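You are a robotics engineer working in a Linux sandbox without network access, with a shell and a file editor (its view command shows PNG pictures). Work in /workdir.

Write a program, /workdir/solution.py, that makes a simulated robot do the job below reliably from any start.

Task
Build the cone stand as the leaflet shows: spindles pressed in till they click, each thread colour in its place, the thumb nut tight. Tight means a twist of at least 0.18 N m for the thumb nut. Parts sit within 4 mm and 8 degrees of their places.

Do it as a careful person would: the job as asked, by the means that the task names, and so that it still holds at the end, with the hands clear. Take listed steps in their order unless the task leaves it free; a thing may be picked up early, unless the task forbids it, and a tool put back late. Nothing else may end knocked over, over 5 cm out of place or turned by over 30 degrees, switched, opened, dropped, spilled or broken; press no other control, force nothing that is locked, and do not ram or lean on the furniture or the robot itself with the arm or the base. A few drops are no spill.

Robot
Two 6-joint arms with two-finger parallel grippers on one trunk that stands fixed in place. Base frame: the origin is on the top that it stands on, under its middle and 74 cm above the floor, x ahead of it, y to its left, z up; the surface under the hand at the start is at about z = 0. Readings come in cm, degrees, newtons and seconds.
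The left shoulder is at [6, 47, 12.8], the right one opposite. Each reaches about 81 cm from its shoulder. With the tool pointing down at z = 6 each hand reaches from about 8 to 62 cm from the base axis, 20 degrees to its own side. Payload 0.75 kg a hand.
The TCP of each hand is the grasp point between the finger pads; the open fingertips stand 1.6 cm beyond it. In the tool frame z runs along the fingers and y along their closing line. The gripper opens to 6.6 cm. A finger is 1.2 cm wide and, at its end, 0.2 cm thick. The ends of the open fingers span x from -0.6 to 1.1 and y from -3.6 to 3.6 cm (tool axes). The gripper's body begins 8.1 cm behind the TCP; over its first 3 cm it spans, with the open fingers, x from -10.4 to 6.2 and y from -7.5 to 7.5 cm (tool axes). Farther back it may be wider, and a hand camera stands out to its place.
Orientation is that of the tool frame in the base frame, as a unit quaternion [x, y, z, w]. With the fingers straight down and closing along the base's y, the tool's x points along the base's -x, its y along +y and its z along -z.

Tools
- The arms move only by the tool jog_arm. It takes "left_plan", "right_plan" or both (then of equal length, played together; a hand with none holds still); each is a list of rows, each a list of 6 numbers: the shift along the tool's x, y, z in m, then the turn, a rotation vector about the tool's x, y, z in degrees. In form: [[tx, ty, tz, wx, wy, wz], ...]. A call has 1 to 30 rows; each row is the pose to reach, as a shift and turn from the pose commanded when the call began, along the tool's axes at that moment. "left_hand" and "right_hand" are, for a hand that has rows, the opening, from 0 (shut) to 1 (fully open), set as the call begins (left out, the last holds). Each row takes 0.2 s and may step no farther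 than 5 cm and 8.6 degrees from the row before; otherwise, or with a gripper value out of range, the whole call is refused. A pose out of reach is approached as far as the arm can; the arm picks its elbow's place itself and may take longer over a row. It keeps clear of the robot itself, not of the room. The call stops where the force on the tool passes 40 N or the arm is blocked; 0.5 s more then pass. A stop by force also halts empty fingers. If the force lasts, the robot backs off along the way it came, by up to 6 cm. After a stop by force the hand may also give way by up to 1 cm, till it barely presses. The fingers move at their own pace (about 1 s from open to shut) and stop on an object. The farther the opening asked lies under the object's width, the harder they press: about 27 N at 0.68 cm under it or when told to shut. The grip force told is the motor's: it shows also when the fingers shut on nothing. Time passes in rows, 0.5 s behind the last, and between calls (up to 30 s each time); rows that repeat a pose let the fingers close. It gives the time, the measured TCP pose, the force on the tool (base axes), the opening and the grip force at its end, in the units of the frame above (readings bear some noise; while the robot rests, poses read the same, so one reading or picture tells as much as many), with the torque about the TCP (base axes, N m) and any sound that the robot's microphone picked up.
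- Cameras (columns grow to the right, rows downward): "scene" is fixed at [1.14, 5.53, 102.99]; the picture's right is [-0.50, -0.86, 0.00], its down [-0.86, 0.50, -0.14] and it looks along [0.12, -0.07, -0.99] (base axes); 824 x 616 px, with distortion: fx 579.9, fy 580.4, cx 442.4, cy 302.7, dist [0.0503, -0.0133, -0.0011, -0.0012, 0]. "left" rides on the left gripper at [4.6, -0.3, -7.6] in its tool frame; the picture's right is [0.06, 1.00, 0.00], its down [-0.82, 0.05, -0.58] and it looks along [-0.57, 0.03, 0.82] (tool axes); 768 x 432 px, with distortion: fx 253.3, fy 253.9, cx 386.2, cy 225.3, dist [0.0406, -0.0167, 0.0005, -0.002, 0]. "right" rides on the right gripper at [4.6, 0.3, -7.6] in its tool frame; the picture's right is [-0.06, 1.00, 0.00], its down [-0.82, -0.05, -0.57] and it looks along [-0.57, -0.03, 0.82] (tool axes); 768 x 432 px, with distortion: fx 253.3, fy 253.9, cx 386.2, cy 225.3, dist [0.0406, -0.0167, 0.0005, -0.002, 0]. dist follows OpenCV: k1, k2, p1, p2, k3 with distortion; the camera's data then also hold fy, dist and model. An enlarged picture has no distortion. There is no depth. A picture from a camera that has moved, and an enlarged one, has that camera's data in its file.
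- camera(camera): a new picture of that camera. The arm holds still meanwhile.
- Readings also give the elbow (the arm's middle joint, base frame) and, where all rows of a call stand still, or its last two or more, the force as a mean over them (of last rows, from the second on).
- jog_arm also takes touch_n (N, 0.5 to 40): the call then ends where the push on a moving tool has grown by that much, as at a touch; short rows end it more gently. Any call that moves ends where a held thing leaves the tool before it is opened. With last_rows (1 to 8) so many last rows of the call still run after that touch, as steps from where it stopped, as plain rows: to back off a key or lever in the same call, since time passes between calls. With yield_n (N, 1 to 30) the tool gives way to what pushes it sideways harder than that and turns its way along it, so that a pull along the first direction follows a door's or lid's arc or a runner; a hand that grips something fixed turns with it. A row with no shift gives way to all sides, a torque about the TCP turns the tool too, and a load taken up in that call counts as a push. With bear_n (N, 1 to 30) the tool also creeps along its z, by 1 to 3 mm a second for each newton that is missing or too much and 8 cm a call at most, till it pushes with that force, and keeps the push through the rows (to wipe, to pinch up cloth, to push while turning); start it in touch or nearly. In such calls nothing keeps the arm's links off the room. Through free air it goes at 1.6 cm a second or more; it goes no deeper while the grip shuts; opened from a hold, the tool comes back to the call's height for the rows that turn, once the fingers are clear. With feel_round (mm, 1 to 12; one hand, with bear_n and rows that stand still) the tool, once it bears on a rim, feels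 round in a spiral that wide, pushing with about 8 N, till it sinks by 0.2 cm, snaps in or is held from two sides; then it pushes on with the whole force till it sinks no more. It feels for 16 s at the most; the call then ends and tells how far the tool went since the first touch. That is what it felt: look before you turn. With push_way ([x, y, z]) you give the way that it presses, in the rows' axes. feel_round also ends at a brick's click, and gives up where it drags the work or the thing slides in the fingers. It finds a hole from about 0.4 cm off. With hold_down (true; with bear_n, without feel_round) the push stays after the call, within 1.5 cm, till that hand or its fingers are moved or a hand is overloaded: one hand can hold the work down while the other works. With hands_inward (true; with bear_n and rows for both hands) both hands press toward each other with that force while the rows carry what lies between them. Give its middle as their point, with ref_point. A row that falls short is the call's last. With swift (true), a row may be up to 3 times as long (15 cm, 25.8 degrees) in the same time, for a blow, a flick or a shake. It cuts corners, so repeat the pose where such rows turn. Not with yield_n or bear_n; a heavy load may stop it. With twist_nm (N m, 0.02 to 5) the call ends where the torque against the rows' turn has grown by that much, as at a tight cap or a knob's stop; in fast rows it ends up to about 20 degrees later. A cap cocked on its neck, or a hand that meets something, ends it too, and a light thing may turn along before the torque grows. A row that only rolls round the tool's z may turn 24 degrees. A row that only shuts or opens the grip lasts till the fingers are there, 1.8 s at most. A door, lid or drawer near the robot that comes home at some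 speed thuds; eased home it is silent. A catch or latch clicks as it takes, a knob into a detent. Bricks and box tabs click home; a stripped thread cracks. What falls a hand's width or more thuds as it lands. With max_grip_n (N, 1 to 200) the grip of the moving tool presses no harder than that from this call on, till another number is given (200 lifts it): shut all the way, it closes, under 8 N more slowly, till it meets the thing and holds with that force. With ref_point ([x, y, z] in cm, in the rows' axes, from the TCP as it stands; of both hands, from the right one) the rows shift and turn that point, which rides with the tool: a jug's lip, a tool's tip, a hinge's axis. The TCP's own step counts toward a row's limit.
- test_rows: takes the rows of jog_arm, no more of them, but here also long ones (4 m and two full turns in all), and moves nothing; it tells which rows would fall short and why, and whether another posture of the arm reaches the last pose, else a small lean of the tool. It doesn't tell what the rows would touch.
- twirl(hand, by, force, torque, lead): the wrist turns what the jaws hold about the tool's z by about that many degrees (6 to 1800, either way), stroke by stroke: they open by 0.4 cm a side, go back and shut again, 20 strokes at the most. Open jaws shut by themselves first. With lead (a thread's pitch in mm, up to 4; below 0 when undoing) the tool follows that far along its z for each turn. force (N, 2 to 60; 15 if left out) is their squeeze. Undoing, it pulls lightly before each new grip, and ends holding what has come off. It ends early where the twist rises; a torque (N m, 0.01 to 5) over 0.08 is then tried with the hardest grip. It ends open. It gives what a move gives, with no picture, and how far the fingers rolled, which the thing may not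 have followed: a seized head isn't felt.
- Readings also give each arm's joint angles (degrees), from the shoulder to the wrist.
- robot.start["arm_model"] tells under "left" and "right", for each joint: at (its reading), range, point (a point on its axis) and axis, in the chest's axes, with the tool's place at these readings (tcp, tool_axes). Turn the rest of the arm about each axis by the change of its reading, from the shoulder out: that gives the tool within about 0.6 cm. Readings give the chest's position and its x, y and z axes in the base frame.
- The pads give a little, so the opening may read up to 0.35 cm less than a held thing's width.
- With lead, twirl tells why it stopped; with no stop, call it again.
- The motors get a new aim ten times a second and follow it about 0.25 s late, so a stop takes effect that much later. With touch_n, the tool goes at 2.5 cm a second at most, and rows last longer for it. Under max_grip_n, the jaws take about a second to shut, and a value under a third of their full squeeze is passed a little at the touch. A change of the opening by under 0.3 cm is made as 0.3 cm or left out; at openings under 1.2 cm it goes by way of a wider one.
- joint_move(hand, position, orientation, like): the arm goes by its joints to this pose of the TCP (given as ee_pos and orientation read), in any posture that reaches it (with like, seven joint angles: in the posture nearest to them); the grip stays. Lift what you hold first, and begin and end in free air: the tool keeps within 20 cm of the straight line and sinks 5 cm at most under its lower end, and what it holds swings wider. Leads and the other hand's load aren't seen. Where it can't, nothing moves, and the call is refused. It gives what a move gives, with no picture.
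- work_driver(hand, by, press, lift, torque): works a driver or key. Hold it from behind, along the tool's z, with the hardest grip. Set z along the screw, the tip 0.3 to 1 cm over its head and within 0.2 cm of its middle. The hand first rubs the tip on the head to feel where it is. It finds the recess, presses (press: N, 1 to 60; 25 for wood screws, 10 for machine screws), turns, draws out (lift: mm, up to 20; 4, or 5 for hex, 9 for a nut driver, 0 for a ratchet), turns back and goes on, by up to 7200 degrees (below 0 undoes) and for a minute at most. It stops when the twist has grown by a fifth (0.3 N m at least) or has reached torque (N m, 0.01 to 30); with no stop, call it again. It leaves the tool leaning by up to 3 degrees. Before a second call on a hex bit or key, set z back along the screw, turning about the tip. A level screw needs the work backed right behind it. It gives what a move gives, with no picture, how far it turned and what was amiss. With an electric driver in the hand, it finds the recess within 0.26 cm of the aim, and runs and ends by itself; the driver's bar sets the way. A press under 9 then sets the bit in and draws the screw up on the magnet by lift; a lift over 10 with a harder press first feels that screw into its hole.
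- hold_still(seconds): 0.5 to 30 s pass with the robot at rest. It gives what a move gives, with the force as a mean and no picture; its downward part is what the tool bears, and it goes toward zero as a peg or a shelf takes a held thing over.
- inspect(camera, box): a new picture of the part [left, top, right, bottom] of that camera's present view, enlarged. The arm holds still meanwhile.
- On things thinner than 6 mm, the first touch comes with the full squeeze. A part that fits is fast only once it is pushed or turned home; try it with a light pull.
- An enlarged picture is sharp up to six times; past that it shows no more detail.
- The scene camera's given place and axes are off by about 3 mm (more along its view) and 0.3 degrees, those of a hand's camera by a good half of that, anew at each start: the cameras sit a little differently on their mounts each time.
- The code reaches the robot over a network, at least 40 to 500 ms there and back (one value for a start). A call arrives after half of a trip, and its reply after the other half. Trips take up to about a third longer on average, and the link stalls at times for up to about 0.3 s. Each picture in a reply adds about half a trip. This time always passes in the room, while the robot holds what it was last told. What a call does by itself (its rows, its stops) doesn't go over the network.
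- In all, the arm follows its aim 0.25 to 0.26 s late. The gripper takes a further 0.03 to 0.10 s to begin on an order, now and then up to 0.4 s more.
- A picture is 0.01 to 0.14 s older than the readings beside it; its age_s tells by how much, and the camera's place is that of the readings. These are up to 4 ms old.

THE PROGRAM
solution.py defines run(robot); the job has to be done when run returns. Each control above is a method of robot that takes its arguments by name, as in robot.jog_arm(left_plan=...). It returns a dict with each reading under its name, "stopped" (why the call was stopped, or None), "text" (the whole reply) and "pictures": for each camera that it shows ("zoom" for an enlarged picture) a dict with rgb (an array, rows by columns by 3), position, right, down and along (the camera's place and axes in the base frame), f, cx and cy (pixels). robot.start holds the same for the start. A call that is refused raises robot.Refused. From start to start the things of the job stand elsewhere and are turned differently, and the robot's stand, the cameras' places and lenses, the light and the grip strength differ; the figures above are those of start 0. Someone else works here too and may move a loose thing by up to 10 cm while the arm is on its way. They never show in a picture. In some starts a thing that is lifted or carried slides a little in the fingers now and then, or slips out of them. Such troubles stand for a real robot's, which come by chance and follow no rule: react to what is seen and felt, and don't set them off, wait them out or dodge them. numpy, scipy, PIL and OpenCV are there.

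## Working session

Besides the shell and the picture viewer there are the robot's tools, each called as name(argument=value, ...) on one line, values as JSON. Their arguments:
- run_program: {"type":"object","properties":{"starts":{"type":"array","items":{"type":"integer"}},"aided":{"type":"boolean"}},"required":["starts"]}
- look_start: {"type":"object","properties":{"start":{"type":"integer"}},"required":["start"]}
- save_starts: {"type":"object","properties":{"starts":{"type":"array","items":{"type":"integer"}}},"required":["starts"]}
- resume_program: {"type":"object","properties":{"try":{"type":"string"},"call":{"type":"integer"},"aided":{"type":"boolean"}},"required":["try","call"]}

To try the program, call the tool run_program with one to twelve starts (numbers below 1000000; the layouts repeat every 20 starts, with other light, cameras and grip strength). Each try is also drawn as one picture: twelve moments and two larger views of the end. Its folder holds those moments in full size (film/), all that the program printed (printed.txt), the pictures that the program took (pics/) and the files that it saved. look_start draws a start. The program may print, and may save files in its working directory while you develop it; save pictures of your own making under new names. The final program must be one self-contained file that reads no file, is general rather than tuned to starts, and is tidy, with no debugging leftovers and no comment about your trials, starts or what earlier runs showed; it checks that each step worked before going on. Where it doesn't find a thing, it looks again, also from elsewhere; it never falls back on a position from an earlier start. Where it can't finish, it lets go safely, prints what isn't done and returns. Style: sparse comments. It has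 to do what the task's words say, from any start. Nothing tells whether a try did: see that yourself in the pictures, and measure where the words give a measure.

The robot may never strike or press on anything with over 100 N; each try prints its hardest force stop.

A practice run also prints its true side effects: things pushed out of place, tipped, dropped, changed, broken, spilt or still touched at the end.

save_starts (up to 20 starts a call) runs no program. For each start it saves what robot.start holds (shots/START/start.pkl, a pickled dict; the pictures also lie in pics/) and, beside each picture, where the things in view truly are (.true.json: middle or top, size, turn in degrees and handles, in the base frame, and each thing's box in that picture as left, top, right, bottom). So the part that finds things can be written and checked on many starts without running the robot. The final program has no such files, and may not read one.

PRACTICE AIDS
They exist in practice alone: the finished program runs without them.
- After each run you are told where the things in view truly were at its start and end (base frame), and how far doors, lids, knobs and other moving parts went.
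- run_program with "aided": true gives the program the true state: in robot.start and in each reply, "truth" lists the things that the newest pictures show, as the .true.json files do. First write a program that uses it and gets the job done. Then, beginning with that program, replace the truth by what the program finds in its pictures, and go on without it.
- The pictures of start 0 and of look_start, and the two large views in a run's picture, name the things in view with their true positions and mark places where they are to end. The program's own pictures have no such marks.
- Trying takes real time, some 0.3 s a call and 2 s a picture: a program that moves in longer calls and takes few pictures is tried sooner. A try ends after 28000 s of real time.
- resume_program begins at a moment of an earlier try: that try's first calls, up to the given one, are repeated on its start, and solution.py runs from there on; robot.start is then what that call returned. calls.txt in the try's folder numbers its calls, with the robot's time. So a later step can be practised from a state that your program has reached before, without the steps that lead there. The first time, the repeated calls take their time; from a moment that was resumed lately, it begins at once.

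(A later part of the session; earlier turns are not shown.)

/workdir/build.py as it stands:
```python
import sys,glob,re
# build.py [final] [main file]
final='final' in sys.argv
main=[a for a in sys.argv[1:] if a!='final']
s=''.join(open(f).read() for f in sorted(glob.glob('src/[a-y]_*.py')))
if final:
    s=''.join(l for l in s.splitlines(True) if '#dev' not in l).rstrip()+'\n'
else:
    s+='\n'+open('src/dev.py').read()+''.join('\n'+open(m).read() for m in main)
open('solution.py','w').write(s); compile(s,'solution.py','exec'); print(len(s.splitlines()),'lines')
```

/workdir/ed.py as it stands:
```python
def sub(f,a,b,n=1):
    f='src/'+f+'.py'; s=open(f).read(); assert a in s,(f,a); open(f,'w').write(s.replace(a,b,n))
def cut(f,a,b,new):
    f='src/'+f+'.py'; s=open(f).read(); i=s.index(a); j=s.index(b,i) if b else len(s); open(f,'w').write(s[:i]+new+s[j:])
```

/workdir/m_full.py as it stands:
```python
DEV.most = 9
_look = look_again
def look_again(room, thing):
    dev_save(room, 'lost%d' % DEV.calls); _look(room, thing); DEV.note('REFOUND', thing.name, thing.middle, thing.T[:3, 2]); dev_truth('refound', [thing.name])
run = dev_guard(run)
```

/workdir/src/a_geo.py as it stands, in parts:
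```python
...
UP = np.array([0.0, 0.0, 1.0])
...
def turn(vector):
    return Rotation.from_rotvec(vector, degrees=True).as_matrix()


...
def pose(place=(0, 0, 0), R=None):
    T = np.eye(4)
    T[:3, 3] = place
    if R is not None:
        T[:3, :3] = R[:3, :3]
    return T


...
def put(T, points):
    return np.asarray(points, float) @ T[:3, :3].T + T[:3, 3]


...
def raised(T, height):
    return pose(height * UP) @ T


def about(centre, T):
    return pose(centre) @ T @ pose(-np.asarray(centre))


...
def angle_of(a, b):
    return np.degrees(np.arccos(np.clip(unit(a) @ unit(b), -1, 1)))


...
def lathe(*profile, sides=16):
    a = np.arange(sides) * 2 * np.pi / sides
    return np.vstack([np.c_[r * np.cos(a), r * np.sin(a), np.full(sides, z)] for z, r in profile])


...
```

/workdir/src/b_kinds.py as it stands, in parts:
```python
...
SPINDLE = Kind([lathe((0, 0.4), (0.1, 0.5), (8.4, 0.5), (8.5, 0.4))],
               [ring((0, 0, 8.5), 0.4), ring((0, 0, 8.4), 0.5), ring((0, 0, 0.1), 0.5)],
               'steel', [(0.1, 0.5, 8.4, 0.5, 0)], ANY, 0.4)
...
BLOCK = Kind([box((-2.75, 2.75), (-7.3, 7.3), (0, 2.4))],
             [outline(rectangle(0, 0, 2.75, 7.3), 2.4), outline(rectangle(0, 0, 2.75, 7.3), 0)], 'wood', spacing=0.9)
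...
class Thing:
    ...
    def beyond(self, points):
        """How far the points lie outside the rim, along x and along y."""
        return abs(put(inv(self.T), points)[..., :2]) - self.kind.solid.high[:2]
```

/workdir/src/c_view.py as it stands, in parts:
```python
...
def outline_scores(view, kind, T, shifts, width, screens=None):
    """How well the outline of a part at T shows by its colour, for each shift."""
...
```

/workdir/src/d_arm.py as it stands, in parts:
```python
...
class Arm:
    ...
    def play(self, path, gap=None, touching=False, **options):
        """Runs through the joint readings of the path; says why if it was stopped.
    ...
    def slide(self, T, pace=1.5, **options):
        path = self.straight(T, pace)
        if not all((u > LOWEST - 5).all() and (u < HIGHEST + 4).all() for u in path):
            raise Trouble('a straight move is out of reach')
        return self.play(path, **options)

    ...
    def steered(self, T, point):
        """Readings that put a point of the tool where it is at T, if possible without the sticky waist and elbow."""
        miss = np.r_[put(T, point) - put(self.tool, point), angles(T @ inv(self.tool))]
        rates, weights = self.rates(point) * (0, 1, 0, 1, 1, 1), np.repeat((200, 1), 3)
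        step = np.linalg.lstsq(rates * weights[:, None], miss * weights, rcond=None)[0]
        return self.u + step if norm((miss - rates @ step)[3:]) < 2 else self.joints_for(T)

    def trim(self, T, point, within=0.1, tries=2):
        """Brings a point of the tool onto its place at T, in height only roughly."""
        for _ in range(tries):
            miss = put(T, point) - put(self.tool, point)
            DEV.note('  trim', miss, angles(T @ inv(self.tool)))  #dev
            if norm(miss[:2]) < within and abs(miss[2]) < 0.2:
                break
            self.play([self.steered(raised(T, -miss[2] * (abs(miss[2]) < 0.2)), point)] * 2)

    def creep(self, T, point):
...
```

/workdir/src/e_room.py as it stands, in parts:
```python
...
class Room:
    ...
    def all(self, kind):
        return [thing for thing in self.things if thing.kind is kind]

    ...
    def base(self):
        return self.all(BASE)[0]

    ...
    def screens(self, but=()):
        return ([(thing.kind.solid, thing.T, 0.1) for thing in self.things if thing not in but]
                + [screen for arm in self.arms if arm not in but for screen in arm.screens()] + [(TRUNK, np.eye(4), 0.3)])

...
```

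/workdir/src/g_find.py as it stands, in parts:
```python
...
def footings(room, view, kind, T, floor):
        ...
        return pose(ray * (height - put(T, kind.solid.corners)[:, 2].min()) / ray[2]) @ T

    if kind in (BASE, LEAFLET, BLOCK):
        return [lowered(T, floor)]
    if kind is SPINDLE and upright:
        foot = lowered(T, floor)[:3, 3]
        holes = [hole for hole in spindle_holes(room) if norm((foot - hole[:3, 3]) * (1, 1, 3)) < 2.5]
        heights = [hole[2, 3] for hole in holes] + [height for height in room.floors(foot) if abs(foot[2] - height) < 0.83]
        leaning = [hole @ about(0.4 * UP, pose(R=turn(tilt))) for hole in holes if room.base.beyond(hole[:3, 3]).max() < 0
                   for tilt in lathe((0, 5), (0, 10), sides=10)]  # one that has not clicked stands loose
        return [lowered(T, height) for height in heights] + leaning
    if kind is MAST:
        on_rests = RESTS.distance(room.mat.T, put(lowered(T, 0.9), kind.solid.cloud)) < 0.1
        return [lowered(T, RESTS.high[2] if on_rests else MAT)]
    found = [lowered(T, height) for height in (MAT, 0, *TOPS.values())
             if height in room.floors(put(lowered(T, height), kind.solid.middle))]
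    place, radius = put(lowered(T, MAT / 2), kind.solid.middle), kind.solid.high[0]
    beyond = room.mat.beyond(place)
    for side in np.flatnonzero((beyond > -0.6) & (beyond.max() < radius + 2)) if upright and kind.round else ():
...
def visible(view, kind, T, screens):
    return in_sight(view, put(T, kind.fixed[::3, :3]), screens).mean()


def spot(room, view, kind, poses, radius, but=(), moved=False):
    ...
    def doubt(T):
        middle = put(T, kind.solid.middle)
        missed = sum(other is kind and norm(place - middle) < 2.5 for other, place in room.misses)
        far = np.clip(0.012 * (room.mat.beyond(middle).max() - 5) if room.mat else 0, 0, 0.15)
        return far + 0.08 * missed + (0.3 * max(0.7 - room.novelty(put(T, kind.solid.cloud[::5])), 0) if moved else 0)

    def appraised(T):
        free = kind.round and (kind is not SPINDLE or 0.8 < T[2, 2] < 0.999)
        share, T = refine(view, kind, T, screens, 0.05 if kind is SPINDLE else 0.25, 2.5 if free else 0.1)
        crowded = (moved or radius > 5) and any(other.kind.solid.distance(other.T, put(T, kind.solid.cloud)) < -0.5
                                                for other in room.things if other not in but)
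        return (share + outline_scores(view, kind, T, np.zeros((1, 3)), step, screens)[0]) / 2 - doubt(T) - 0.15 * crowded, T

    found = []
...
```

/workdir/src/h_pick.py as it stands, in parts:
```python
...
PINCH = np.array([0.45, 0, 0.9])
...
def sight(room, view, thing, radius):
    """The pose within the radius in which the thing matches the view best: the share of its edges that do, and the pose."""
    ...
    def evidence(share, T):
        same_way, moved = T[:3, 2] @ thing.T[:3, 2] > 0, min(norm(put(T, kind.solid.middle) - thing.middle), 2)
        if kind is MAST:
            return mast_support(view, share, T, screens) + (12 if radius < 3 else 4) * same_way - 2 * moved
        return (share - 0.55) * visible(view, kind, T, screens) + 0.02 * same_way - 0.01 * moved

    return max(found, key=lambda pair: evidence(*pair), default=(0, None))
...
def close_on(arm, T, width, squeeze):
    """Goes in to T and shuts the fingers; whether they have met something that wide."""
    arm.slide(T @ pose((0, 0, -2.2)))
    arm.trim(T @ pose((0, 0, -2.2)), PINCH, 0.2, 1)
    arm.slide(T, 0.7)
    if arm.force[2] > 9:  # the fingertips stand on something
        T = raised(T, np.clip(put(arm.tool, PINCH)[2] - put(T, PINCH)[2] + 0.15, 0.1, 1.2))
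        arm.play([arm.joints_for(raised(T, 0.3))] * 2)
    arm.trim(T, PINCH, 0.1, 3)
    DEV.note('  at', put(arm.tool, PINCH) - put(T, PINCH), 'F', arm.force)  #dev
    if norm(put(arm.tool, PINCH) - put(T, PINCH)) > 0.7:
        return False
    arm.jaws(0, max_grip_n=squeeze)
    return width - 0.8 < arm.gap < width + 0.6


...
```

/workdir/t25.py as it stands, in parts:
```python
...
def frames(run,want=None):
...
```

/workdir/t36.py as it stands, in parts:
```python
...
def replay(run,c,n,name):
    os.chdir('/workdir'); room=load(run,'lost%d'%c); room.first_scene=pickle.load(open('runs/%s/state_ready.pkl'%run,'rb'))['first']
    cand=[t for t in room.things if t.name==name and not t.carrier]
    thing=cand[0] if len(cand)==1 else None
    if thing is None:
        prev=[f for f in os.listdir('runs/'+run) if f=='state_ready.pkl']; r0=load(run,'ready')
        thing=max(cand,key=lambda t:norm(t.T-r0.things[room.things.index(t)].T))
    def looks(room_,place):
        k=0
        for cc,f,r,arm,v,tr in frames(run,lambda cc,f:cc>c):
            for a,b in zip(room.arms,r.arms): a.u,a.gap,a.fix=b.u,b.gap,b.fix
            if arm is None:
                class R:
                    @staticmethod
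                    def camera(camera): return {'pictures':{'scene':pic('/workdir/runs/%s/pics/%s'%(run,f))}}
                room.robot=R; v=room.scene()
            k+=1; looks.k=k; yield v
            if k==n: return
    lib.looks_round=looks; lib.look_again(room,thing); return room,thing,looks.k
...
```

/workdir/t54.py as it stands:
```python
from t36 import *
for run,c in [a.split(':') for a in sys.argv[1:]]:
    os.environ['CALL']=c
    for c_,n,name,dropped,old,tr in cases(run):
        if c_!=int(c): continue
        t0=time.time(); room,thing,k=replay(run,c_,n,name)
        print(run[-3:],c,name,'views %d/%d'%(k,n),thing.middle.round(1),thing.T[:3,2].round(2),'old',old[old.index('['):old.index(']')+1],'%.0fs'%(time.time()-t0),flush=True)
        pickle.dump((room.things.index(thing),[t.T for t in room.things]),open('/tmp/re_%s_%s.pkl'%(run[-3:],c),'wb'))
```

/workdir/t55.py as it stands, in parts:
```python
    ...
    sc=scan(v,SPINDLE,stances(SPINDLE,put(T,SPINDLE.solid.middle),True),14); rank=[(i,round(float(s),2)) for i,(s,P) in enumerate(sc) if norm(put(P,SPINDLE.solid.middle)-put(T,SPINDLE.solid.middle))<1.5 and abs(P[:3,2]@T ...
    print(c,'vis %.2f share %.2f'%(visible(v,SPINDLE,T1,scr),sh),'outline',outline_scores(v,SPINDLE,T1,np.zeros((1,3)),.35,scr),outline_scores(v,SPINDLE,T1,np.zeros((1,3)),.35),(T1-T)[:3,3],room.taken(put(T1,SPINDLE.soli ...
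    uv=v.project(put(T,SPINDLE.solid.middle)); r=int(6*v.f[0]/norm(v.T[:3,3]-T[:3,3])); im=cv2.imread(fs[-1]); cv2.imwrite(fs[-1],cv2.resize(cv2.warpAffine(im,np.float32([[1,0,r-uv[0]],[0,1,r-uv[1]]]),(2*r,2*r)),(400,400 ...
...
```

```bash
cd /workdir; cp -r src old/src_030; cat > /tmp/e.py <<'E'
from ed import *
sub('g_find','''        leaning = [hole @ about(0.4 * UP, pose(R=turn(tilt))) for hole in holes if room.base.beyond(hole[:3, 3]).max() < 0
                   for tilt in lathe((0, 5), (0, 10), sides=10)]  # one that has not clicked stands loose
''','''        leaning = [hole @ about(0.4 * UP, pose(R=turn(tilt))) for hole in holes
                   for tilt in lathe((0, 5), (0, 10), sides=10)]  # one that has not clicked stands loose
''')
sub('g_find','''        return (share + outline_scores(view, kind, T, np.zeros((1, 3)), step, screens)[0]) / 2 - doubt(T) - 0.15 * crowded, T
''','''        merit = (share + outline_scores(view, kind, T, np.zeros((1, 3)), step, screens)[0]) / 2
        return merit - doubt(T) - 0.15 * crowded - 0.04 * (free and kind is SPINDLE), T
''')
sub('h_pick','''        return (share - 0.55) * visible(view, kind, T, screens) + 0.02 * same_way - 0.01 * moved
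''','''        share -= 0.1 * (kind is SPINDLE and 0.8 < T[2, 2] < 0.99995)
        return (share - 0.55) * visible(view, kind, T, screens) + 0.02 * same_way - 0.01 * moved
''')
sub('d_arm','''            self.play([self.steered(raised(T, -miss[2] * (abs(miss[2]) < 0.2)), point)] * 2)
''','''            if self.play([self.steered(raised(T, -miss[2] * (abs(miss[2]) < 0.2)), point)] * 2):
                break
''')
sub('h_pick','''    arm.slide(T @ pose((0, 0, -2.2)))
    arm.trim(T @ pose((0, 0, -2.2)), PINCH, 0.2, 1)
    arm.slide(T, 0.7)
    if arm.force[2] > 9:  # the fingertips stand on something
        T = raised(T, np.clip(put(arm.tool, PINCH)[2] - put(T, PINCH)[2] + 0.15, 0.1, 1.2))
''','''    if arm.slide(T @ pose((0, 0, -2.2))):
        return False
    arm.trim(T @ pose((0, 0, -2.2)), PINCH, 0.2, 1)
    if arm.slide(T, 0.7) or arm.force[2] > 9:  # the fingertips stand on something
        short = put(arm.tool, PINCH)[2] - put(T, PINCH)[2]
        if short > 1.6:
            return False
        T = raised(T, np.clip(short + 0.15, 0.1, 1.2))
''')
E
python3 /tmp/e.py && python3 build.py m_full.py && cat > t68.py <<'E'
from t25 import *
import time
for spec in sys.argv[1:]:
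    run,lo,hi=spec.split(':')
    for c,f,room,arm,v,tr in frames(run,lambda c,f:int(lo)<=c<=int(hi)):
        if arm is None: continue
        for thing in room.all(SPINDLE):
            if thing.carrier and thing.carrier.kind is BLOCK and visible(v,SPINDLE,thing.T,room.screens([thing]))>0.5:
                t0=time.time(); share,T=sight(room,v,thing,2.5)
                if share: print(run[-3:],c,f,'share %.2f'%share,put(T,SPINDLE.solid.middle).round(2),'tilt %.1f'%angle_of(T[:3,2],UP),T[:3,2].round(2),'%.1fs'%(time.time()-t0),flush=True)
E
(timeout 200 python3 t68.py 030_start262:138:142 &
timeout 200 python3 t68.py 030_start262:33:37 030_start262:74:78 &
timeout 200 python3 t68.py 030_start263:30:140 &
timeout 200 python3 t68.py 030_start272:30:140 &
timeout 200 python3 t54.py 030_start262:142 & wait); nproc
```

```text
2288 lines
272 33 043_zoom.png share 0.97 [22.51 26.87  5.43] tilt 0.0 [-0. -0.  1.] 2.3s
262 36 049_zoom.png share 0.96 [13.01 25.1   5.52] tilt 0.0 [-0. -0.  1.] 2.7s
262 141 169_zoom.png share 0.93 [12.83 15.78  5.46] tilt 5.8 [-0.04  0.09  0.99] 2.9s
263 42 057_zoom.png share 0.90 [25.46 25.35  5.69] tilt 0.0 [0. 0. 1.] 3.4s
262 142 170_left.png share 0.81 [12.82 15.79  5.5 ] tilt 5.8 [-0.04  0.09  0.99] 2.1s
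272 100 123_zoom.png share 0.95 [22.63 22.25  5.41] tilt 0.0 [-0. -0.  1.] 2.5s
262 77 097_zoom.png share 0.96 [13.1  20.33  5.49] tilt 0.1 [0. 0. 1.] 3.0s
263 75 095_zoom.png share 0.96 [25.67 20.47  5.69] tilt 0.0 [0. 0. 1.] 3.0s
272 127 153_zoom.png share 0.99 [22.67 17.53  5.4 ] tilt 0.0 [-0. -0.  1.] 2.1s
263 114 138_zoom.png share 0.97 [25.69 15.62  5.66] tilt 0.0 [0. 0. 1.] 1.4s
2Traceback (most recent call last):
  File "/workdir/t54.py", line 6, in <module>
    t0=time.time(); room,thing,k=replay(run,c_,n,name)
                                 ~~~~~~^^^^^^^^^^^^^^^
  File "/workdir/t36.py", line 20, in replay
    thing=max(cand,key=lambda t:norm(t.T-r0.things[room.things.index(t)].T))
ValueError: max() iterable argument is empty
```

```bash
cd /workdir; sed -i 's/    cand=\[t for t in room.things if t.name==name and not t.carrier\]/    cand=[t for t in room.things if t.name==name and (not t.carrier or (os.environ.get("BLK") and t.carrier.kind is BLOCK))]/' t36.py; (BLK=1 timeout 250 python3 t54.py 030_start262:142 & cat src/j_job.py; wait)
```

```text
# ---------------------------------------------------------------- the thumb nut

NUT_FOOT = TENON + 0.15
THREAD, PITCH = 0.6, 0.1  # how far the nut has to be screwed down, and how far it goes in a turn
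NUT_OPENING = 4.4
TWISTS = 0.17, 0.34, 0.34, 0.19  # N m: running the nut down, two pulls, and the proof that it is tight


def strokes_for(room, nut, at, span):
    """The arm and the grip that turn the nut farthest in one stroke, with the first and the last angle."""
    cloud, best = room.cloud(but=[nut]), (np.inf,)
    for arm, grip in product(room.arms, grips(NUT)):
        costs = []
        for angle in range(0, 360, 10):
            T = at(grip, angle, THREAD)
            cost = max(arm.strain(T), arm.strain(T @ pose((0, 0, -3))) - 4)
            costs.append(cost if cost < 4 and room.clearance(arm, arm.joints_for(T), NUT_OPENING, cloud) > 0.2 else np.inf)
        for first, length in product(range(36), range(4, span // 10 + 1)):
            cost = grip.cost + max(costs[k % 36] for k in range(first, first + length + 1)) - length
            if cost < best[0]:
                best = cost, arm, grip, 10 * (first + length), 10 * first
    if best[0] == np.inf:
        raise Trouble('the thumb nut is out of reach')
    return best[1:]


def tighten(room, span):
    """Screws the nut down in strokes of up to that span, pulls it tight and tries whether it stands the twist."""
    nut, axis = room.all(NUT)[0], Seat(room.all(MAST)[0], pose(NUT_FOOT * UP), 1.0)

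    def at(grip, angle, height):
        return axis.above(pose(axis.T[:3, 3], room.base.T) @ spin(angle) @ grip.T, height)

    def arc(begin, end, step):
        return [arm.joints_for(at(grip, angle, height)) for angle in np.linspace(begin, end, int(abs(end - begin) / step) + 2)[1:]]

    def seen_height(sides):
        for sides in range(sides, 3):
            if measure(room, arm, axis, sides)[nut] > 0.5:
                DEV.note('  nut', axis.height_of(nut), sides)  #dev
                return np.clip(axis.height_of(nut), 0, THREAD + 0.2)
        raise Lost(nut)

    arm, grip, first, last = strokes_for(room, nut, at, span)
    DEV.note('strokes', arm.name, angle_of(grip.T[:3, 2], -UP), first, last)  #dev
    room.travel(arm, at(grip, first, THREAD) @ pose((0, 0, -3)), NUT_OPENING)
    height, stage = seen_height(1), 0
    arm.slide(at(grip, first, height), 0.7)
    for stroke in range(int(1.5 * 360 * THREAD / PITCH / (first - last)) + 12):
        if stage == 1 or stage == stroke % 4 == 0:
            height = seen_height(stage)
            stage *= int(height < 0.3)
        arm.trim(at(grip, first, height), PINCH, 0.12, 3)
        if norm(put(at(grip, first, height), PINCH) - put(arm.tool, PINCH)) > 0.6:
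            raise Trouble('the hand does not get to the thumb nut')
        arm.play([arm.u] * 3, 0, touching=True, max_grip_n=200)
        if not 2 < arm.gap < 3:
            raise Trouble('the fingers missed the thumb nut')
        end = first - 40 if stage else last
        path = arc(first, end, 4)
        stopped = arm.play(path + path[-1:], touching=True, twist_nm=TWISTS[stage])
        angle = first - (first - end) * (norm(np.array(path) - arm.u, axis=1).argmin() + 1) / len(path) if stopped else end
        DEV.nut(arm, 'stroke %d %d %.0f %s' % (stroke, stage, first - angle, stopped and stopped[11:17] + stopped[29:55]))  #dev
        if stopped and 'torque' not in stopped or arm.gap < 2:
            raise Trouble('the fingers slid off the thumb nut')
        stands = stopped and (stage == 0 or first - angle < 26)
        stage = stage + 1 if stands or stage in (1, 2) else 0
        height = max(height - PITCH * (first - angle) / 360, 0)
        arm.jaws(NUT_OPENING)
        arm.play(arc(angle, first, 7.5))
        if stage == len(TWISTS):
            DEV.nut(arm, 'stroke end')  #dev
            return arm.slide(arm.tool @ pose((0, 0, -3)), 1.0)
    raise Trouble('the thumb nut does not get tight')


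# ---------------------------------------------------------------- the job

def find_base(room):
    """Finds the base and the mat that it stands on."""
    room.things, room.mat = [], None
    for least, swings in product((0.78, 0.6), (((0, 0), (0, 0)), ((70, 0), (0, 0)), ((-35, 0), (25, 14)))):
        for arm, swing in zip(room.arms, swings):
            room.travel(arm, arm.home + np.pad(swing, (0, 4)), WIDEST)
        view = room.scene()
        if not survey(room, [view], least, least < 0.7, PARTS[:1]):
            break
    else:
        raise Trouble('the base is not to be seen')
    shift = (MAT - room.base.T[2, 3]) * UP
    room.scene_shift, view.T, room.base.T = room.scene_shift + shift, pose(shift) @ view.T, pose(shift) @ room.base.T
    survey(room, [view], 0.65, parts=PARTS[:2])
    guess = pose(room.base.middle * (1, 1, 0))
    guess = likeliest(scan(view, BOARD, [guess], 18, 0.8) + [(0.1, guess)])[1]
    room.mat = Thing('mat', BOARD, refine(view, BOARD, guess, room.screens(), 0.01, 0.01, (1.2, 0.8, 0.5, 0.3))[1])
    room.arms[1].leeway = LEEWAY + np.clip(1.5 - room.mat.middle[1], 0, 4)  # the wall keeps its distance from the mat
    return view


def get_ready(room):
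    """Calibrates both arms and finds all parts."""
    views = [find_base(room)]
    survey(room, views, 0.8)
    for arm in room.arms:
        views += calibrate(room, arm)[:2]
        room.park(arm)
    shift = np.mean([arm.shift for arm in room.arms], 0) * (1, 1, 0)
    room.scene_shift = room.scene_shift - shift
    for arm in room.arms:
        arm.shift = arm.shift - shift
    for item in room.things + views + [room.mat]:
        item.T = pose(-shift) @ item.T
    missing = survey(room, views[1:], 0.8)
    for arm in room.arms:
        for view in overview(room, arm) if missing else ():
            views.append(view)
            missing = survey(room, [view], 0.8)
            if not missing:
                break
        room.park(arm)
    missing = missing and survey(room, views, 0.62) and survey(room, views, 0.6, True)
    if set(missing) - {'leaflet'}:
        raise Trouble('this is not to be seen: ' + ', '.join(missing))


def empty_hands(room):
    for arm in room.arms:
        if arm.held:
            set_down(room, arm, free_places(room, arm.held))


def put_aside(room, thing, seat, later=()):
    """Takes the thing to a stopover on its way to the seat; whether there is one."""
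    place = stopover(room, thing, seat, later)
    DEV.note('stopover', thing.name, place and put(place.place, thing.kind.solid.middle), place and heading_of(place.T[:3, 0]))  #dev
    arm = place and pick(room, [thing], place)
    if arm:
        set_down(room, arm, [place] + free_places(room, thing))
    return bool(arm)


def clear_round(room, thing):
    """Takes a loose part away that is close beside the thing; whether there was one."""
    outline = put(thing.T, thing.kind.solid.cloud)
    for other in sorted(room.things, key=lambda other: other.kind.solid.distance(other.T, outline)):
        kind = other.kind
        if other is not thing and (kind.round or kind is BAR) and not other.carrier and kind.solid.distance(other.T, outline) < 2.5:
            places = [place for place in free_places(room, other) if kind.solid.distance(place.T, outline) > 2.9
                      and norm(place.T[:3, 3] - thing.middle) > 12 * kind.round]
            for place in places[:30:3]:
                arm = pick(room, [other], place)
                if arm:
                    set_down(room, arm, [place] + places)
                    return True
    return False


def fetch(room, things, seat):
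    """Takes one of the things, by way of a stopover on the mat if no grip suits both its place and its seat."""
    empty_hands(room)
    for attempt in range(4):
        refresh(room, room.scene())
        arm = pick(room, things, seat)
        if arm:
            return arm
        if not any(put_aside(room, thing, seat) for thing in things):
            if not attempt:
                look_over(room, things[0])
            elif not clear_round(room, things[0]):
                things[0].margin = max(things[0].margin - 0.3, -0.6)
    raise Trouble('no grip suits the %s' % things[0].name)


def make_room(room, to_come):
    """Lays the long parts out anew that no grip would suit once the steps before theirs are done."""
    empty_hands(room)
    later = {}
    for _, kind, seat, _ in to_come:
        thing = next(thing for thing in room.loose(kind) if thing not in later)
        with supposing(later):
            easy = kind not in (MAST, BAR) or plan(room, [thing], seat, 8)[1]
            seated = seat.T
        if not easy:
            put_aside(room, thing, seat, later)
        later[thing] = seated


def recover(room, trouble):
    for arm in room.arms:
        withdraw(room, arm)
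    if isinstance(trouble, Lost):
        look_again(room, trouble.thing)
    elif isinstance(trouble, Unfit):
        empty_hands(room)
    else:
        for arm in sorted(room.arms, key=lambda arm: bool(arm.held)):
            room.park(arm)


def persist(room, task, tries=12):
    """Does the task, and takes it up again after a mishap."""
    trouble = None
    for _ in range(tries):
        try:
            if trouble:
                recover(room, trouble)
            return task()
        except Exception as error:
            trouble = error
            DEV.trouble(room, error)  #dev
    raise trouble


def fit(room, kind, seat, how):
    """Fits a part of that kind; after a mishap it goes on with the same part."""
    things, arm = room.loose(kind), None

    def task():
        nonlocal things, arm
        if not (arm and (arm.held or things[0].carrier)):
            arm = None
            arm = fetch(room, things, seat)
            things, arm.clicked = [arm.held], False
        part = things[0]
        try:
            if arm.held:
                how(room, arm, seat)
                let_go(arm)
        except Lost as lost:
            if lost.thing is not part or norm((part.T - seat.T)[:2, 3]) > 3:
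                raise
            arm.jaws(min(arm.width + 1.1, WIDEST))
        confirm(room, arm, part, seat)
        if kind is SPINDLE and not arm.clicked:
            part.T, part.carrier = raised(part.T, 0.5), None
            raise Trouble('the spindle has not clicked')

    persist(room, task)


def press_in(room, arm, seat):
    insertion = enter(room, arm, seat, 0.22)
    for most in (20, 26, 32):
        insertion.press(np.linspace(6, most, 4), seat.entry + 0.5)
        DEV.note('CLICK', arm.clicked)  #dev
        if arm.clicked:
            return
        arm.relax()
        if not insertion.is_in(0.22):
            raise Trouble('the spindle is not in its hole')
    arm.clicked = insertion.height < 0.1 - seat.entry


def slide_on(room, arm, seat):
    insertion = enter(room, arm, seat, min(0.7, seat.entry / 2))
    insertion.sink(seat.entry - insertion.drop, 1.2)
    if arm.held.kind is MAST and insertion.height > -2:
        raise Unfit('the mast does not go down into its socket')


def centre_on_stud(arm, mast):
    """Corrects the hand's place across the bar by where the stud shows, light, in the bar's hole."""
    view, bar = arm.look(), arm.held
    across, window = np.arange(-0.6, 0.61, 0.02), np.sin(np.linspace(0, np.pi, 33)[1:-1])

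    def shades(ys):
        uv = view.project(put(bar.T, box(np.arange(-0.45, 0.46, 0.05), ys, (1.2,))))
        return np.log(view.sample(uv.reshape(-1, len(ys), 2))[..., 0] + 8)

    hole, rim = shades(across), shades((-0.85, -0.75, 0.75, 0.85))
    light = np.convolve(np.clip(hole - np.median(rim), -0.3, 0.3).mean(0), window / window.sum(), 'valid')
    error = put(inv(bar.T) @ mast.T, TENON * UP)[1] - across[15 + light.argmax()]
    DEV.note('  stud', across[15 + light.argmax()], 'contrast', np.ptp(light), 'error', error, 'call', DEV.calls)  #dev
    if np.ptp(light) > 0.15:
        view.T = pose(error * bar.T[:3, 1]) @ view.T
        arm.trust(view)


def seat_bar(room, arm, seat):
    """Leads the bar over the stud, then onto the tenon, which has hardly any play."""
    mast = seat.carrier
    mast.T = room.base.T @ pose((*SOCKET, PLATE))
    insertion = enter(room, arm, seat, 1.0)
    insertion.mouth = TENON - SHAFT
    for step in (0, 0, 1, -1, 0, 2, -2, 1, -1, 0):
        centre_on_stud(arm, mast)
        insertion.aside = pose((0.1 * step, 0, 0))
        insertion.lift(0.3)
        insertion.sink(0.7)
        if insertion.height < -0.5:
            return insertion.sink(insertion.mouth - 0.1)
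    raise Trouble('the guide bar does not go onto the tenon')


def on_spindle(room, hole, height):
    """The seat on the hole's spindle at that height over the base's foot."""
    spindle = min(room.all(SPINDLE), key=lambda thing: norm(thing.T[:3, 3] - put(room.base.T, (*hole, 0))))
    return Seat(spindle, pose((0, 0, height - SPINDLE_FOOT)), SPINDLE_FOOT + 8.5 - height, (0.3, 1.2, 2.2))


def steps(room):
    """The leaflet's steps: what each is called, the kind of part, its seat and the way to fit it."""
    base, mast = room.base, room.all(MAST)[0]
    for hole in sorted(HOLES, key=lambda hole: put(base.T, (*hole, 0))[1]):
        yield 'spindles', SPINDLE, Seat(base, pose((*hole, SPINDLE_FOOT)), PLATE - SPINDLE_FOOT), press_in
    for name, kinds, height in (('foam pads', [PAD] * 3, PLATE), ('cone holders', [HOLDER] * 3, PLATE + 1), ('cones', CONES, PLATE + 1)):
        for k in (1, 0, 2):
            yield name, kinds[k], on_spindle(room, HOLES[k], height), slide_on
    yield 'mast', MAST, Seat(base, pose((*SOCKET, PLATE)), SOCKET_TOP - PLATE), slide_on
    yield 'guide bar', BAR, Seat(mast, pose(SHAFT * UP), STUD - SHAFT), seat_bar
    yield 'thumb nut', NUT, Seat(mast, pose((NUT_FOOT + THREAD) * UP), STUD - NUT_FOOT - THREAD), slide_on


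def build(room, to_do):
    persist(room, lambda: get_ready(room), 3)
    DEV.stage(room, 'ready')  #dev
    for index, (name, kind, seat, how) in enumerate(steps(room)):
        if index < DEV.first or index in DEV.skip: continue  #dev
        del to_do[:to_do.index(name)]
        if kind is CONES[1]:
            with suppress(Trouble):
                persist(room, lambda: make_room(room, list(steps(room))[index:]), 4)
        fit(room, kind, seat, how)
        DEV.stage(room, 'step%d' % index)  #dev
    spans = iter((110, 60, 40, 40, 40))

    def screw_on():
        if room.loose(NUT):
            fit(room, NUT, seat, slide_on)
        tighten(room, next(spans))

    persist(room, screw_on, 5)


def leave(room):
    """Puts down what is still held and takes the hands away."""
    for arm in room.arms:
        with suppress(Exception):
            withdraw(room, arm)
    with suppress(Exception):
        empty_hands(room)
    for arm in room.arms:
        with suppress(Exception):
            if arm.held:  # there is no free place, so it goes straight down till it touches
                arm.slide(raised(arm.tool, MAT - arm.held.corners[:, 2].min()), 0.7, touch_n=12)
                let_go(arm)
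            room.park(arm)


def run(robot):
    room = Room(robot)
    to_do = ['spindles', 'foam pads', 'cone holders', 'cones', 'mast', 'guide bar', 'thumb nut']
    try:
        build(room, to_do)
        print('The cone stand is built.')
    except Exception as trouble:
        DEV.crash(trouble)  #dev
        print('Stopped: %s. Not done: %s.' % (trouble, ', '.join(to_do)))
    leave(room)
262 142 spindle views 2/2 [21.6 -0.8  6.8] [0. 0. 1.] old [22.17 -0.44  6.85] 27s
```

```bash
cd /workdir; cat src/i_fit.py; cat build.py
```

```text
# ---------------------------------------------------------------- fitting parts

STANDOFF = 2.2
PLAY = {BASE: (0.05, 0.05, 0.005, 0.01, 0.01, 0.2), SPINDLE: (0.01, 0.01, 0.01, 0.7, 0.7, 0.01),
        MAST: (0.01, 0.01, 0.01, 0.4, 0.4, 0.5), BAR: (0.03, 0.03, 0.08, 1.2, 1.2, 1), NUT: (0.02, 0.02, 0.2, 0.5, 0.5, 0.01)}
OTHER_PLAY = 0.1, 0.1, 0.2, 0.8, 0.8, 0.01
IN_HAND = 0.12, 0.03, 0.12, 0.4, 1.3, 0.4
HAND_ERROR = 0.15, 0.15, 0.13, 0.27, 0.27, 0.27


def watch(room, watcher, point, known):
    """Brings a free hand's camera to where it sees the point, if possible across the known heading; whether it did."""
    cloud, screens = room.cloud(watcher), room.screens([watcher])
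    targets = point + box((-0.8, 0.8), (-0.8, 0.8), (-0.9, 0.3, 1.6))
    poses = [sighting(watcher, point, heading, tilt, distance, off_axis) for heading in range(0, 360, 15)
             for tilt, off_axis in ((10, 32), (25, 28), (40, 22), (55, 16), (66, 16)) for distance in (21, 27, 34)]
    options = []
    for T in poses + [watcher.tool]:
        ray = put(T, watcher.mount[:3, 3]) - point
        if angle_of(-ray, put(pose(R=T), spin(-24, 1)[:3, 2])) < 17:
            alike = max(0, abs((heading_of(ray) - known) % 180 - 90) - 25) / 10
            stays = np.allclose(T, watcher.tool)
            options.append((watcher.strain(T) + norm(ray) / 12 + abs(angle_of(ray, UP) - 58) / 25 + alike - 1.5 * stays, T))
    best = 14, None
    for cost, T in sorted(options, key=lambda option: option[0]):
        if cost >= best[0]:
            break
        eye = put(T, watcher.mount[:3, 3])
        hidden = np.any([solid.hides(put(inv(at), targets), put(inv(at), eye), grown) for solid, at, grown in screens], 0)
        cost += 8 * hidden.mean()
        if cost < best[0] and room.clearance(watcher, watcher.joints_for(T), WIDEST, cloud) > 2.2:
            best = cost, T
    DEV.note('watch', best[0], best[1] is not None and np.array([heading_of(put(best[1], watcher.mount[:3, 3]) - point), angle_of(put(best[1], watcher.mount[:3, 3]) - point, UP)]).round())  #dev
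    if best[1] is not None and not np.allclose(best[1], watcher.tool):
        room.travel(watcher, best[1], WIDEST)
    return best[1] is not None


def rough_shift(links, shifts, index):
    """The shift at which most edges match for one of the changes of the links, given the shifts of the others."""
    D = [pose(shift) for shift in shifts]
    links = [(view, edges, lambda own, place=place: place(D[:index] + own + D[index + 1:])) for view, edges, place in links]
    best, enough = (0.35, np.zeros(3)), 0.68 if sum(len(edges) for _, edges, _ in links) > 150 else 0.86
    for shift in sorted(0.55 * box(*[(0, -1, 1)] * 3), key=norm)[:19]:
        (change,), matched = align(links, [(0.25, 0.25, 0.25, 0.05, 0.05, 0.05)], (0.45, 0.3, 0.2), np.r_[shift, 0, 0, 0])
        if share_of(matched) > best[0] + 0.04:
            best = share_of(matched), change[:3, 3]
        if best[0] > enough:
            break
    return best[1]


def gauge(room, arm, views, marks, scales):
    """Fits the marks, the held part and the poses of the cameras to the views, of which the first is the arm's.

    Gives the share of the edges that matched for each of these things.
    """
    held = [arm.held] * bool(arm.held)
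    things = marks + held
    spreads = [PLAY.get(mark.kind, OTHER_PLAY) for mark in marks] + [IN_HAND] * len(held) + [HAND_ERROR] * len(views)
    for scale in scales:
        tools = {view: view.T @ inv(view.mount) for view in views}

        def tool(D, view):
            return tools[view] @ D[len(things) + views.index(view)]

        def placed(D, thing):
            if thing is arm.held:
                return tool(D, views[0]) @ about(PINCH, D[len(marks)]) @ inv(arm.grasp)
            T = thing.T
            while thing in marks:
                T, thing = about(thing.T[:3, 3], D[marks.index(thing)]) @ T, thing.carrier
            return T

        def link(thing, view):
            other = views[-1] if view is views[0] else views[0]
            edges = edges_in(view, thing.kind, thing.T, room.screens([thing] + room.arms) + other.hand_screen)
            return view, edges, lambda D: inv(tool(D, view) @ view.mount) @ placed(D, thing)

        links = {(thing, view): link(thing, view) for thing in things for view in views}
        start = np.zeros((len(spreads), 6))
        for k in range(len(views))[::-1] if scale == 1 else ():
            seen = [links[mark, views[k]] for mark in marks]
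            if held and k == 0 < len(views) - 1 and sum(len(edges) for _, edges, _ in seen) < 8:
                seen = [links[arm.held, view] for view in views[1:]]
            start[len(things) + k, :3] = rough_shift(seen, start[:, :3], len(things) + k)
        D, matched = align(list(links.values()), scale * np.array(spreads), scale * np.array([0.55, 0.4, 0.3, 0.22]), start)
        if scale < 1: DEV.shot('gauge ' + things[-1].name)  #dev
        DEV.note('  gauge', *[x for t, d in zip([t.name[-4:] for t in things] + ['cam'] * 3, D) for x in (t, np.r_[d[:3, 3], angles(d)])], ' '.join('%d/%d' % (m.sum(), len(m)) for m in matched), 'rough', start[len(things):, :3].ravel() if scale == 1 else '')  #dev
        shares = {thing: share_of(matched[i * len(views):(i + 1) * len(views)]) for i, thing in enumerate(things)}
        poses = {thing: placed(D, thing) for thing in things if shares[thing] > 0.35}
        for thing, T in poses.items():
            room.move(thing, T)
            if thing is arm.held:
                arm.grasp = inv(T) @ tool(D, views[0])
        for k, view in enumerate(views):
            if share_of(matched[k::len(views)]) > 0.4:
                view.T = tool(D, view) @ view.mount
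        arm.trust(views[0])
    if len(views) > 1:
        room.other(arm).trust(views[-1])
    return shares


def find_in_hand(room, arm, views, enough):
    """Looks for the held part wherever it may have slid or swung between the fingers."""
    part, screens, pinch = arm.held, room.screens([arm.held]), arm.tool @ pose(PINCH)
    step = min(55 / norm(part.corners - pinch[:3, 3], axis=1).max(), 10)
    slips = box((0, -0.8, 0.8, -1.6, 1.6), step * np.arange(-80 // step, 80 / step + 1), (0, 0.8, 1.6, 2.4, -0.8))
    best = 0.5, part.T
    for x, swing, z in sorted(slips, key=lambda slip: norm(slip * (1, 0.025, 0.6)))[:280]:
        M = spin(swing, 1) @ pose((x, 0, z)) @ inv(pinch) @ part.T
        links = [(view, edges_in(view, part.kind, pinch @ M, screens), lambda D, view=view: inv(view.T) @ pinch @ D[0] @ M)
                 for view in views]
        D, matched = align(links, [(0.25, 0.03, 0.25, 0.4, 3, 0.4)], (0.6, 0.35, 0.2, 0.1))
        if share_of(matched) > best[0] + 0.03:
            best = share_of(matched), pinch @ D[0] @ M
        if best[0] > enough:
            break
    DEV.note('  in hand', best[0], (inv(pinch) @ best[1] @ inv(part.T) @ pinch)[:3, 3], angles(inv(pinch) @ best[1] @ inv(part.T) @ pinch))  #dev
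    arm.grasp = inv(best[1]) @ arm.tool
    arm.follow()


def measure(room, arm, seat, sides=1):
    """Measures a seat and the parts at it with the hand's camera, and with the other hand's from so many sides."""
    base, watcher, mouth = room.base, room.other(arm), put(seat.T, seat.entry * UP)
    near = mouth + box((-6, 6), (-6, 6), (-3, 6))
    views, known = [], heading_of(arm.tool[:3, 1]) + 90
    for _ in range(sides):
        if watch(room, watcher, mouth, known):
            views.append(watcher.look(np.vstack([near, base.corners]) if mouth[2] < 15 else near))
            known = heading_of(views[-1].T[:3, 3] - mouth)
    views.insert(0, arm.look())
    marks = [base] + [thing for thing in room.riders(base) if thing is seat.carrier or norm((thing.T[:3, 3] - mouth)[:2]) < 2.5]
    shares = gauge(room, arm, views, marks, (1, 0.4))
    if max(shares[mark] for mark in marks) < 0.4:
        if sides == 2:
            raise Lost(base)
        return measure(room, arm, seat, 2)
    enough = 0.78 if arm.held and arm.held.kind in (SPINDLE, MAST) else 0.62  # a rod that has slid differs only at its ends
    if arm.held and shares[arm.held] < enough:
        find_in_hand(room, arm, views, enough + 0.08)
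        shares = gauge(room, arm, views, marks, (0.4,))
    return shares


def line_up(room, arm, seat, sides):
    """Brings the held part over its seat, and measures both."""
    part = arm.held
    for _ in range(4):
        _, T, drop = placing(room, arm, part.kind, seat, arm.grasp, min(arm.width + 1, WIDEST), room.cloud(but=[part]))
        if T is None:
            raise Unfit('the %s cannot be fitted as it is held' % part.name)
        turned = inv(seat.T) @ T @ inv(arm.grasp)
        aside = pose(2.4 * T[:3, 1] * np.sign(T[:3, 1] @ (arm.shoulder - T[:3, 3])) * (part.kind is BAR))  # or it hides the mast
        room.travel(arm, aside @ seat.above(T, seat.entry + STANDOFF))
        shares = measure(room, arm, seat, sides)
        off = inv(aside @ seat.above(seat.T @ turned @ arm.grasp, seat.entry + STANDOFF)) @ arm.tool
        DEV.note('lined', part.name, np.array(list(shares.values())), off[:3, 3], angles(off), 'release', drop)  #dev
        if shares[part] < 0.45 or shares[seat.carrier] < 0.35 and sides == 1:
            sides = 2
        elif norm(off[:3, 3]) < 1.6 and norm(angles(off)) < 5:
            return Insertion(room, arm, seat, turned, drop)
    raise Unfit('the %s does not show over its place' % part.name)


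class Insertion:
    """A held part on its way into its seat. Heights count from the mouth that it is to pass."""

    def __init__(self, room, arm, seat, turned, drop=0.0):
        self.room, self.arm, self.part, self.seat = room, arm, arm.held, seat
        self.turned, self.drop = turned, drop
        self.mouth, self.aside = seat.entry, np.eye(4)

    def goal(self, height):
        return self.seat.above(self.seat.T @ self.aside @ self.turned @ self.arm.grasp, self.mouth + height)

    @property
    def foot(self):
        return inv(self.arm.grasp)[:3, 3]

    @property
    def height(self):
        return self.seat.height_of(self.part) - self.mouth

    def sink(self, depth, step=0.25):
        """Lets the part down in steps till it is that deep or stalls."""
        stalls = 0
        while self.height > -depth and stalls < (2 if self.height < 0.2 else 4):
            before = self.height
            self.arm.creep(self.goal(max(before - step, -depth - 0.25)), self.foot)
            stalls = stalls + 1 if self.height > before - max(0.1, 0.25 * min(step, before + depth)) else 0
        DEV.note('  sunk', self.height, put(inv(self.seat.T), self.part.T[:3, 3])[:2], 'Fz', self.arm.force[2])  #dev

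    def lift(self, height):
        touch = self.height
        for _ in range(2):
            if self.height < touch + 0.2:
                self.arm.play([self.arm.steered(self.goal(max(touch, 0) + height), self.foot)] * 2)

    def tap(self, depth, attempt):
        """Taps the foot on and round the mouth, wider with each attempt, till it sinks in that deep; whether it did."""
        count, reach = (5, (0.2, 0.4, 0)) if self.part.kind is BAR else (3, min(0.06 + 0.02 * attempt, 0.18))
        for k in range(count):
            self.aside = pose(spin(137 * (count * attempt + k))[:3, 0] * reach * (k > 0))
            self.sink(depth + 0.2)
            self.aside = np.eye(4)
            if self.height < -depth:
                return True
            self.lift(0.45)
        return False

    def is_in(self, depth):
        """Whether the cameras see the part in the mouth, and not just pushed aside in the fingers."""
        share = measure(self.room, self.arm, self.seat)[self.part]
        off = inv(self.seat.T) @ self.part.T
        DEV.note('  is in', share, self.height, off[:2, 3], angle_of(off[:3, 2], UP))  #dev
        return share > 0.4 and self.height < 0.3 - depth and norm(off[:2, 3]) < 0.6 and angle_of(off[:3, 2], UP) < 12

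    def press(self, forces, depth):
        """Presses down ever harder till it clicks or is that deep."""
        for newtons in forces:
            self.arm.bear(self.goal(self.height), self.foot, newtons)
            DEV.note('  press', newtons, self.height, put(inv(self.seat.T), self.part.T[:3, 3])[:2], 'Fz', self.arm.force[2])  #dev
            if self.arm.clicked or self.arm.reply['stopped'] or self.height < -depth:
                break


def enter(room, arm, seat, depth):
    """Leads the held part that deep into the seat's mouth."""
    for attempt in range(7):
        insertion = line_up(room, arm, seat, 2 if attempt or arm.held.kind in (BAR, NUT) else 1)
        arm.slide(insertion.goal(0.8), 0.6)
        if insertion.tap(depth, attempt) and insertion.is_in(depth):
            return insertion
        arm.slide(raised(arm.tool, seat.entry + STANDOFF - max(seat.height_of(arm.held), 0)), 0.8)
    raise Unfit('the %s does not go in' % arm.held.name)


def let_go(arm, back=4):
    arm.held = None
    arm.relax()
    arm.jaws(min(arm.width + 1.1, WIDEST))
    arm.slide(arm.tool @ pose((0, 0, -back)), 1.0)


def withdraw(room, arm):
    """Draws the hand straight out of whatever it is at: up with a part in it, else backward."""
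    if not arm.held and arm.squeeze > 2 and arm.gap > 0.6:
        arm.jaws(min(arm.gap + 1.5, WIDEST))
    arm.relax()
    cloud = room.cloud(but=[arm.held])
    for distance in range(12):
        T = raised(arm.tool, distance) if arm.held else arm.tool @ pose((0, 0, -distance))
        if room.clearance(arm, arm.joints_for(T), arm.gap, cloud, arm.load) > 1:
            if distance and arm.strain(T) < np.inf:
                arm.slide(T, 1.0)
            break


def confirm(room, arm, part, seat):
    """Checks that a part that has left the hand sits in its place."""
    for sides in (1, 2):
        part.T, part.carrier = seat.T, seat.carrier
        share = measure(room, arm, seat, sides).get(part, 0)
        DEV.note('SEATED?', part.name, share, (inv(seat.T) @ part.T)[:3, 3], angles(inv(seat.T) @ part.T)); dev_near(part)  #dev
        if share > 0.5 and abs(seat.height_of(part)) < (0.7 if part.kind is BAR else 0.35):  # the bar hangs askew at first
            return
    raise Lost(part)


def set_down(room, arm, places):
    """Puts the held part on the first of the places that the arm can take it to, else tilted as the hand allows."""
    part, cloud = arm.held, room.cloud(but=[arm.held])
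    tilts = [R for R in (part.T, lean(0, 25) @ inv(arm.grasp)) if part.kind is not MAST or abs(R[2, 2]) < 0.5]
    for place in places + [place for R in tilts for place in free_places(room, part, R)[:150]]:
        _, T, _ = placing(room, arm, part.kind, place, arm.grasp, min(arm.width + 1.1, WIDEST), cloud, 12)
        if T is not None:
            break
    else:
        raise Trouble('there is no place for the %s' % part.name)
    room.travel(arm, raised(T, 3))
    insertion = Insertion(room, arm, place, inv(place.T) @ T @ inv(arm.grasp))
    insertion.sink(-0.6, 0.8)
    insertion.sink(0.4)
    let_go(arm)
    part.T = place.T @ insertion.turned


import sys,glob,re
# build.py [final] [main file]
final='final' in sys.argv
main=[a for a in sys.argv[1:] if a!='final']
s=''.join(open(f).read() for f in sorted(glob.glob('src/[a-y]_*.py')))
if final:
    s=''.join(l for l in s.splitlines(True) if '#dev' not in l).rstrip()+'\n'
else:
    s+='\n'+open('src/dev.py').read()+''.join('\n'+open(m).read() for m in main)
open('solution.py','w').write(s); compile(s,'solution.py','exec'); print(len(s.splitlines()),'lines')
```

```bash
cd /workdir; tail -32 /tmp/w/notes.txt | cut -c1-200; grep -n -A8 "def taken" src/e_room.py; grep -n -A12 "def novelty" src/e_room.py;  grep -n -A8 "def floors" src/e_room.py
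```

```text
cal left -50 25 0.86 207 [ 0.29  0.15 -0.16] [-0.15  0.55 -0.07]
cal left 15 8 0.94 229 [-0.24 -0.07  0.11] [ 0.13 -0.15  0.06]
offsets left [-0.58  0.48 -0.49  3.45 -1.13  1.33] [-0.57  0.2   0.3 ]
fingers right [ 0.01  0.14 -0.19] 0.99
cal right 0 15 0.84 190 [1.6 0.4 0.1] [-3.54 -2.03  3.35]
cal right 55 10 0.87 185 [-0.31  0.03 -0.1 ] [ 0.34 -0.81  0.11]
cal right 0 42 0.87 202 [-0.21 -0.19 -0.11] [-0.11 -0.14  0.07]
cal right -50 25 0.88 190 [ 0.29 -0.01  0.01] [-0.13  0.2   0.16]
cal right 15 8 0.93 226 [-0.17  0.16  0.11] [-0.12 -0.01 -0.07]
offsets right [ 1.45  0.51 -0.25 -3.51  1.24 -1.71] [0.85 0.61 0.34]
found mast 0.85 [46.28  0.33  1.91] 1.22 [0.82 0.77 0.76]
found cone holder 0.82 [ 24.73 -27.29   2.89] 0. [0.82 0.5  0.49]
refresh spindle 1.5 0.38 0.89 [-0.09 -0.37 -0.13 -1.3  -6.51 -0.05]
refresh mast 1.5 0.6 0.74 [-0.21  0.1   0.15  0.    0.01  0.33]
again spindle 1.5 1 [0.89 0.89] 0.89 [32.61 -8.42  5.99] [-0.11  0.02  0.99] 0.77
rating 0.73 [32.61 -8.42  5.99]
again spindle 1.5 1 [0.76 0.76 0.76] 0.76 [12.87 16.06  5.51] [-0.01  0.08  1.  ] 0.68
again spindle 1.5 1 [0.76 0.76 0.76] 0.76 [12.87 16.06  5.51] [-0.01  0.08  1.  ] 0.68
again spindle 1.5 1 [0.46 0.46 0.46] 0.48 [13.44 20.62  5.52] [0.13 0.04 0.99] 0.73
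again spindle 1.5 1 [0.36 0.36] 0.36 [12.38 25.71  5.47] [-0.19  0.03  0.98] 0.87
again spindle 1.5 1 [0.43 0.43] 0.43 [22.9   5.62  6.85] [0. 0. 1.] 0.07
again spindle 14 16 [0.65 0.55 0.52 0.51 0.36 0.27] 0.65 [16.94 23.01  1.1 ] [-0.01 -1.    0.  ] 0.74
again spindle 46 1 [0.6  0.53 0.42 0.39 0.37 0.35] 0.6 [12.87 16.06  5.51] [-0.01  0.08  1.  ] 0.68
again spindle 11 16 [0.79 0.67 0.65 0.61 0.47 0.42] 0.84 [21.63 -0.78  6.84] [0. 0. 1.] 0.88
again spindle 11 16 [0.74 0.63 0.6  0.59 0.47 0.29] 0.74 [15.31 19.32  3.5 ] [-0.01 -1.   -0.  ] 0.68
again spindle 44 16 [0.6  0.56 0.51 0.45 0.35 0.23] 0.6 [ 21.68 -42.54   0.49] [0.65 0.76 0.  ] 0.2
rating 0.7 [21.63 -0.78  6.84]
refresh blue cone 1.5 0.59 0.45 [-1.04  1.9   0.63  5.26  0.75  0.1 ]
again spindle 1.5 1 [0.8 0.8] 0.8 [13.3  16.25  5.47] [-0.    0.19  0.98] 0.48
again spindle 1.5 1 [0.8 0.8] 0.8 [13.3  16.25  5.47] [-0.    0.19  0.98] 0.48
again spindle 1.5 1 [0.88 0.88] 0.88 [13.29 20.76  5.51] [0.06 0.09 0.99] 0.77
rating 0.72 [21.63 -0.78  6.84]
96:    def taken(self, point, but=()):
97-        return any(solid.distance(T, point[None]) < 0.3 * (solid is not BAR.solid)
98-                   for solid, T in self.solids(but) if solid not in (RESTS, CLUTTER))
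99-
100-    def cloud(self, arm=None, but=()):
101-        """Surface points of all things, and of the arm that is not this one."""
102-        points = [put(T, solid.cloud) for solid, T in self.solids(but)]
103-        return np.vstack(points + [self.other(arm).cloud()] if arm else points)
104-
79:    def novelty(self, points):
80-        """How much the scene camera's picture of the points has changed since the start, from 0 to 1."""
81-        view, changes = self.changes
82-        uv = view.project(points)
83-        return np.where(view.shows(uv), view.sample(uv[None], changes)[0], 0.6).mean()
84-
85-    def screens(self, but=()):
86-        return ([(thing.kind.solid, thing.T, 0.1) for thing in self.things if thing not in but]
87-                + [screen for arm in self.arms if arm not in but for screen in arm.screens()] + [(TRUNK, np.eye(4), 0.3)])
88-
89-    def solids(self, but=()):
90-        solids = self.furniture + [(thing.kind.solid, thing.T) for thing in self.things if thing not in but]
91-        if self.mat:
58:    def floors(self, point):
59-        """The heights of what a part over the point may rest on: the mat, the bare table, the base or the block."""
60-        off_mat = self.mat.beyond(point).max()
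61-        off_tops = {TOPS[thing.kind]: thing.beyond(point).max() for thing in self.things if thing.kind in TOPS}
62-        holds = {MAT: off_mat < 1 and min(off_tops.values()) > -1, 0: off_mat > 0.5}
63-        return [height for height in holds if holds[height]] + [height for height in off_tops if off_tops[height] < 0.5]
64-
65-    def scene(self):
66-        reply = self.robot.camera(camera='scene')
```

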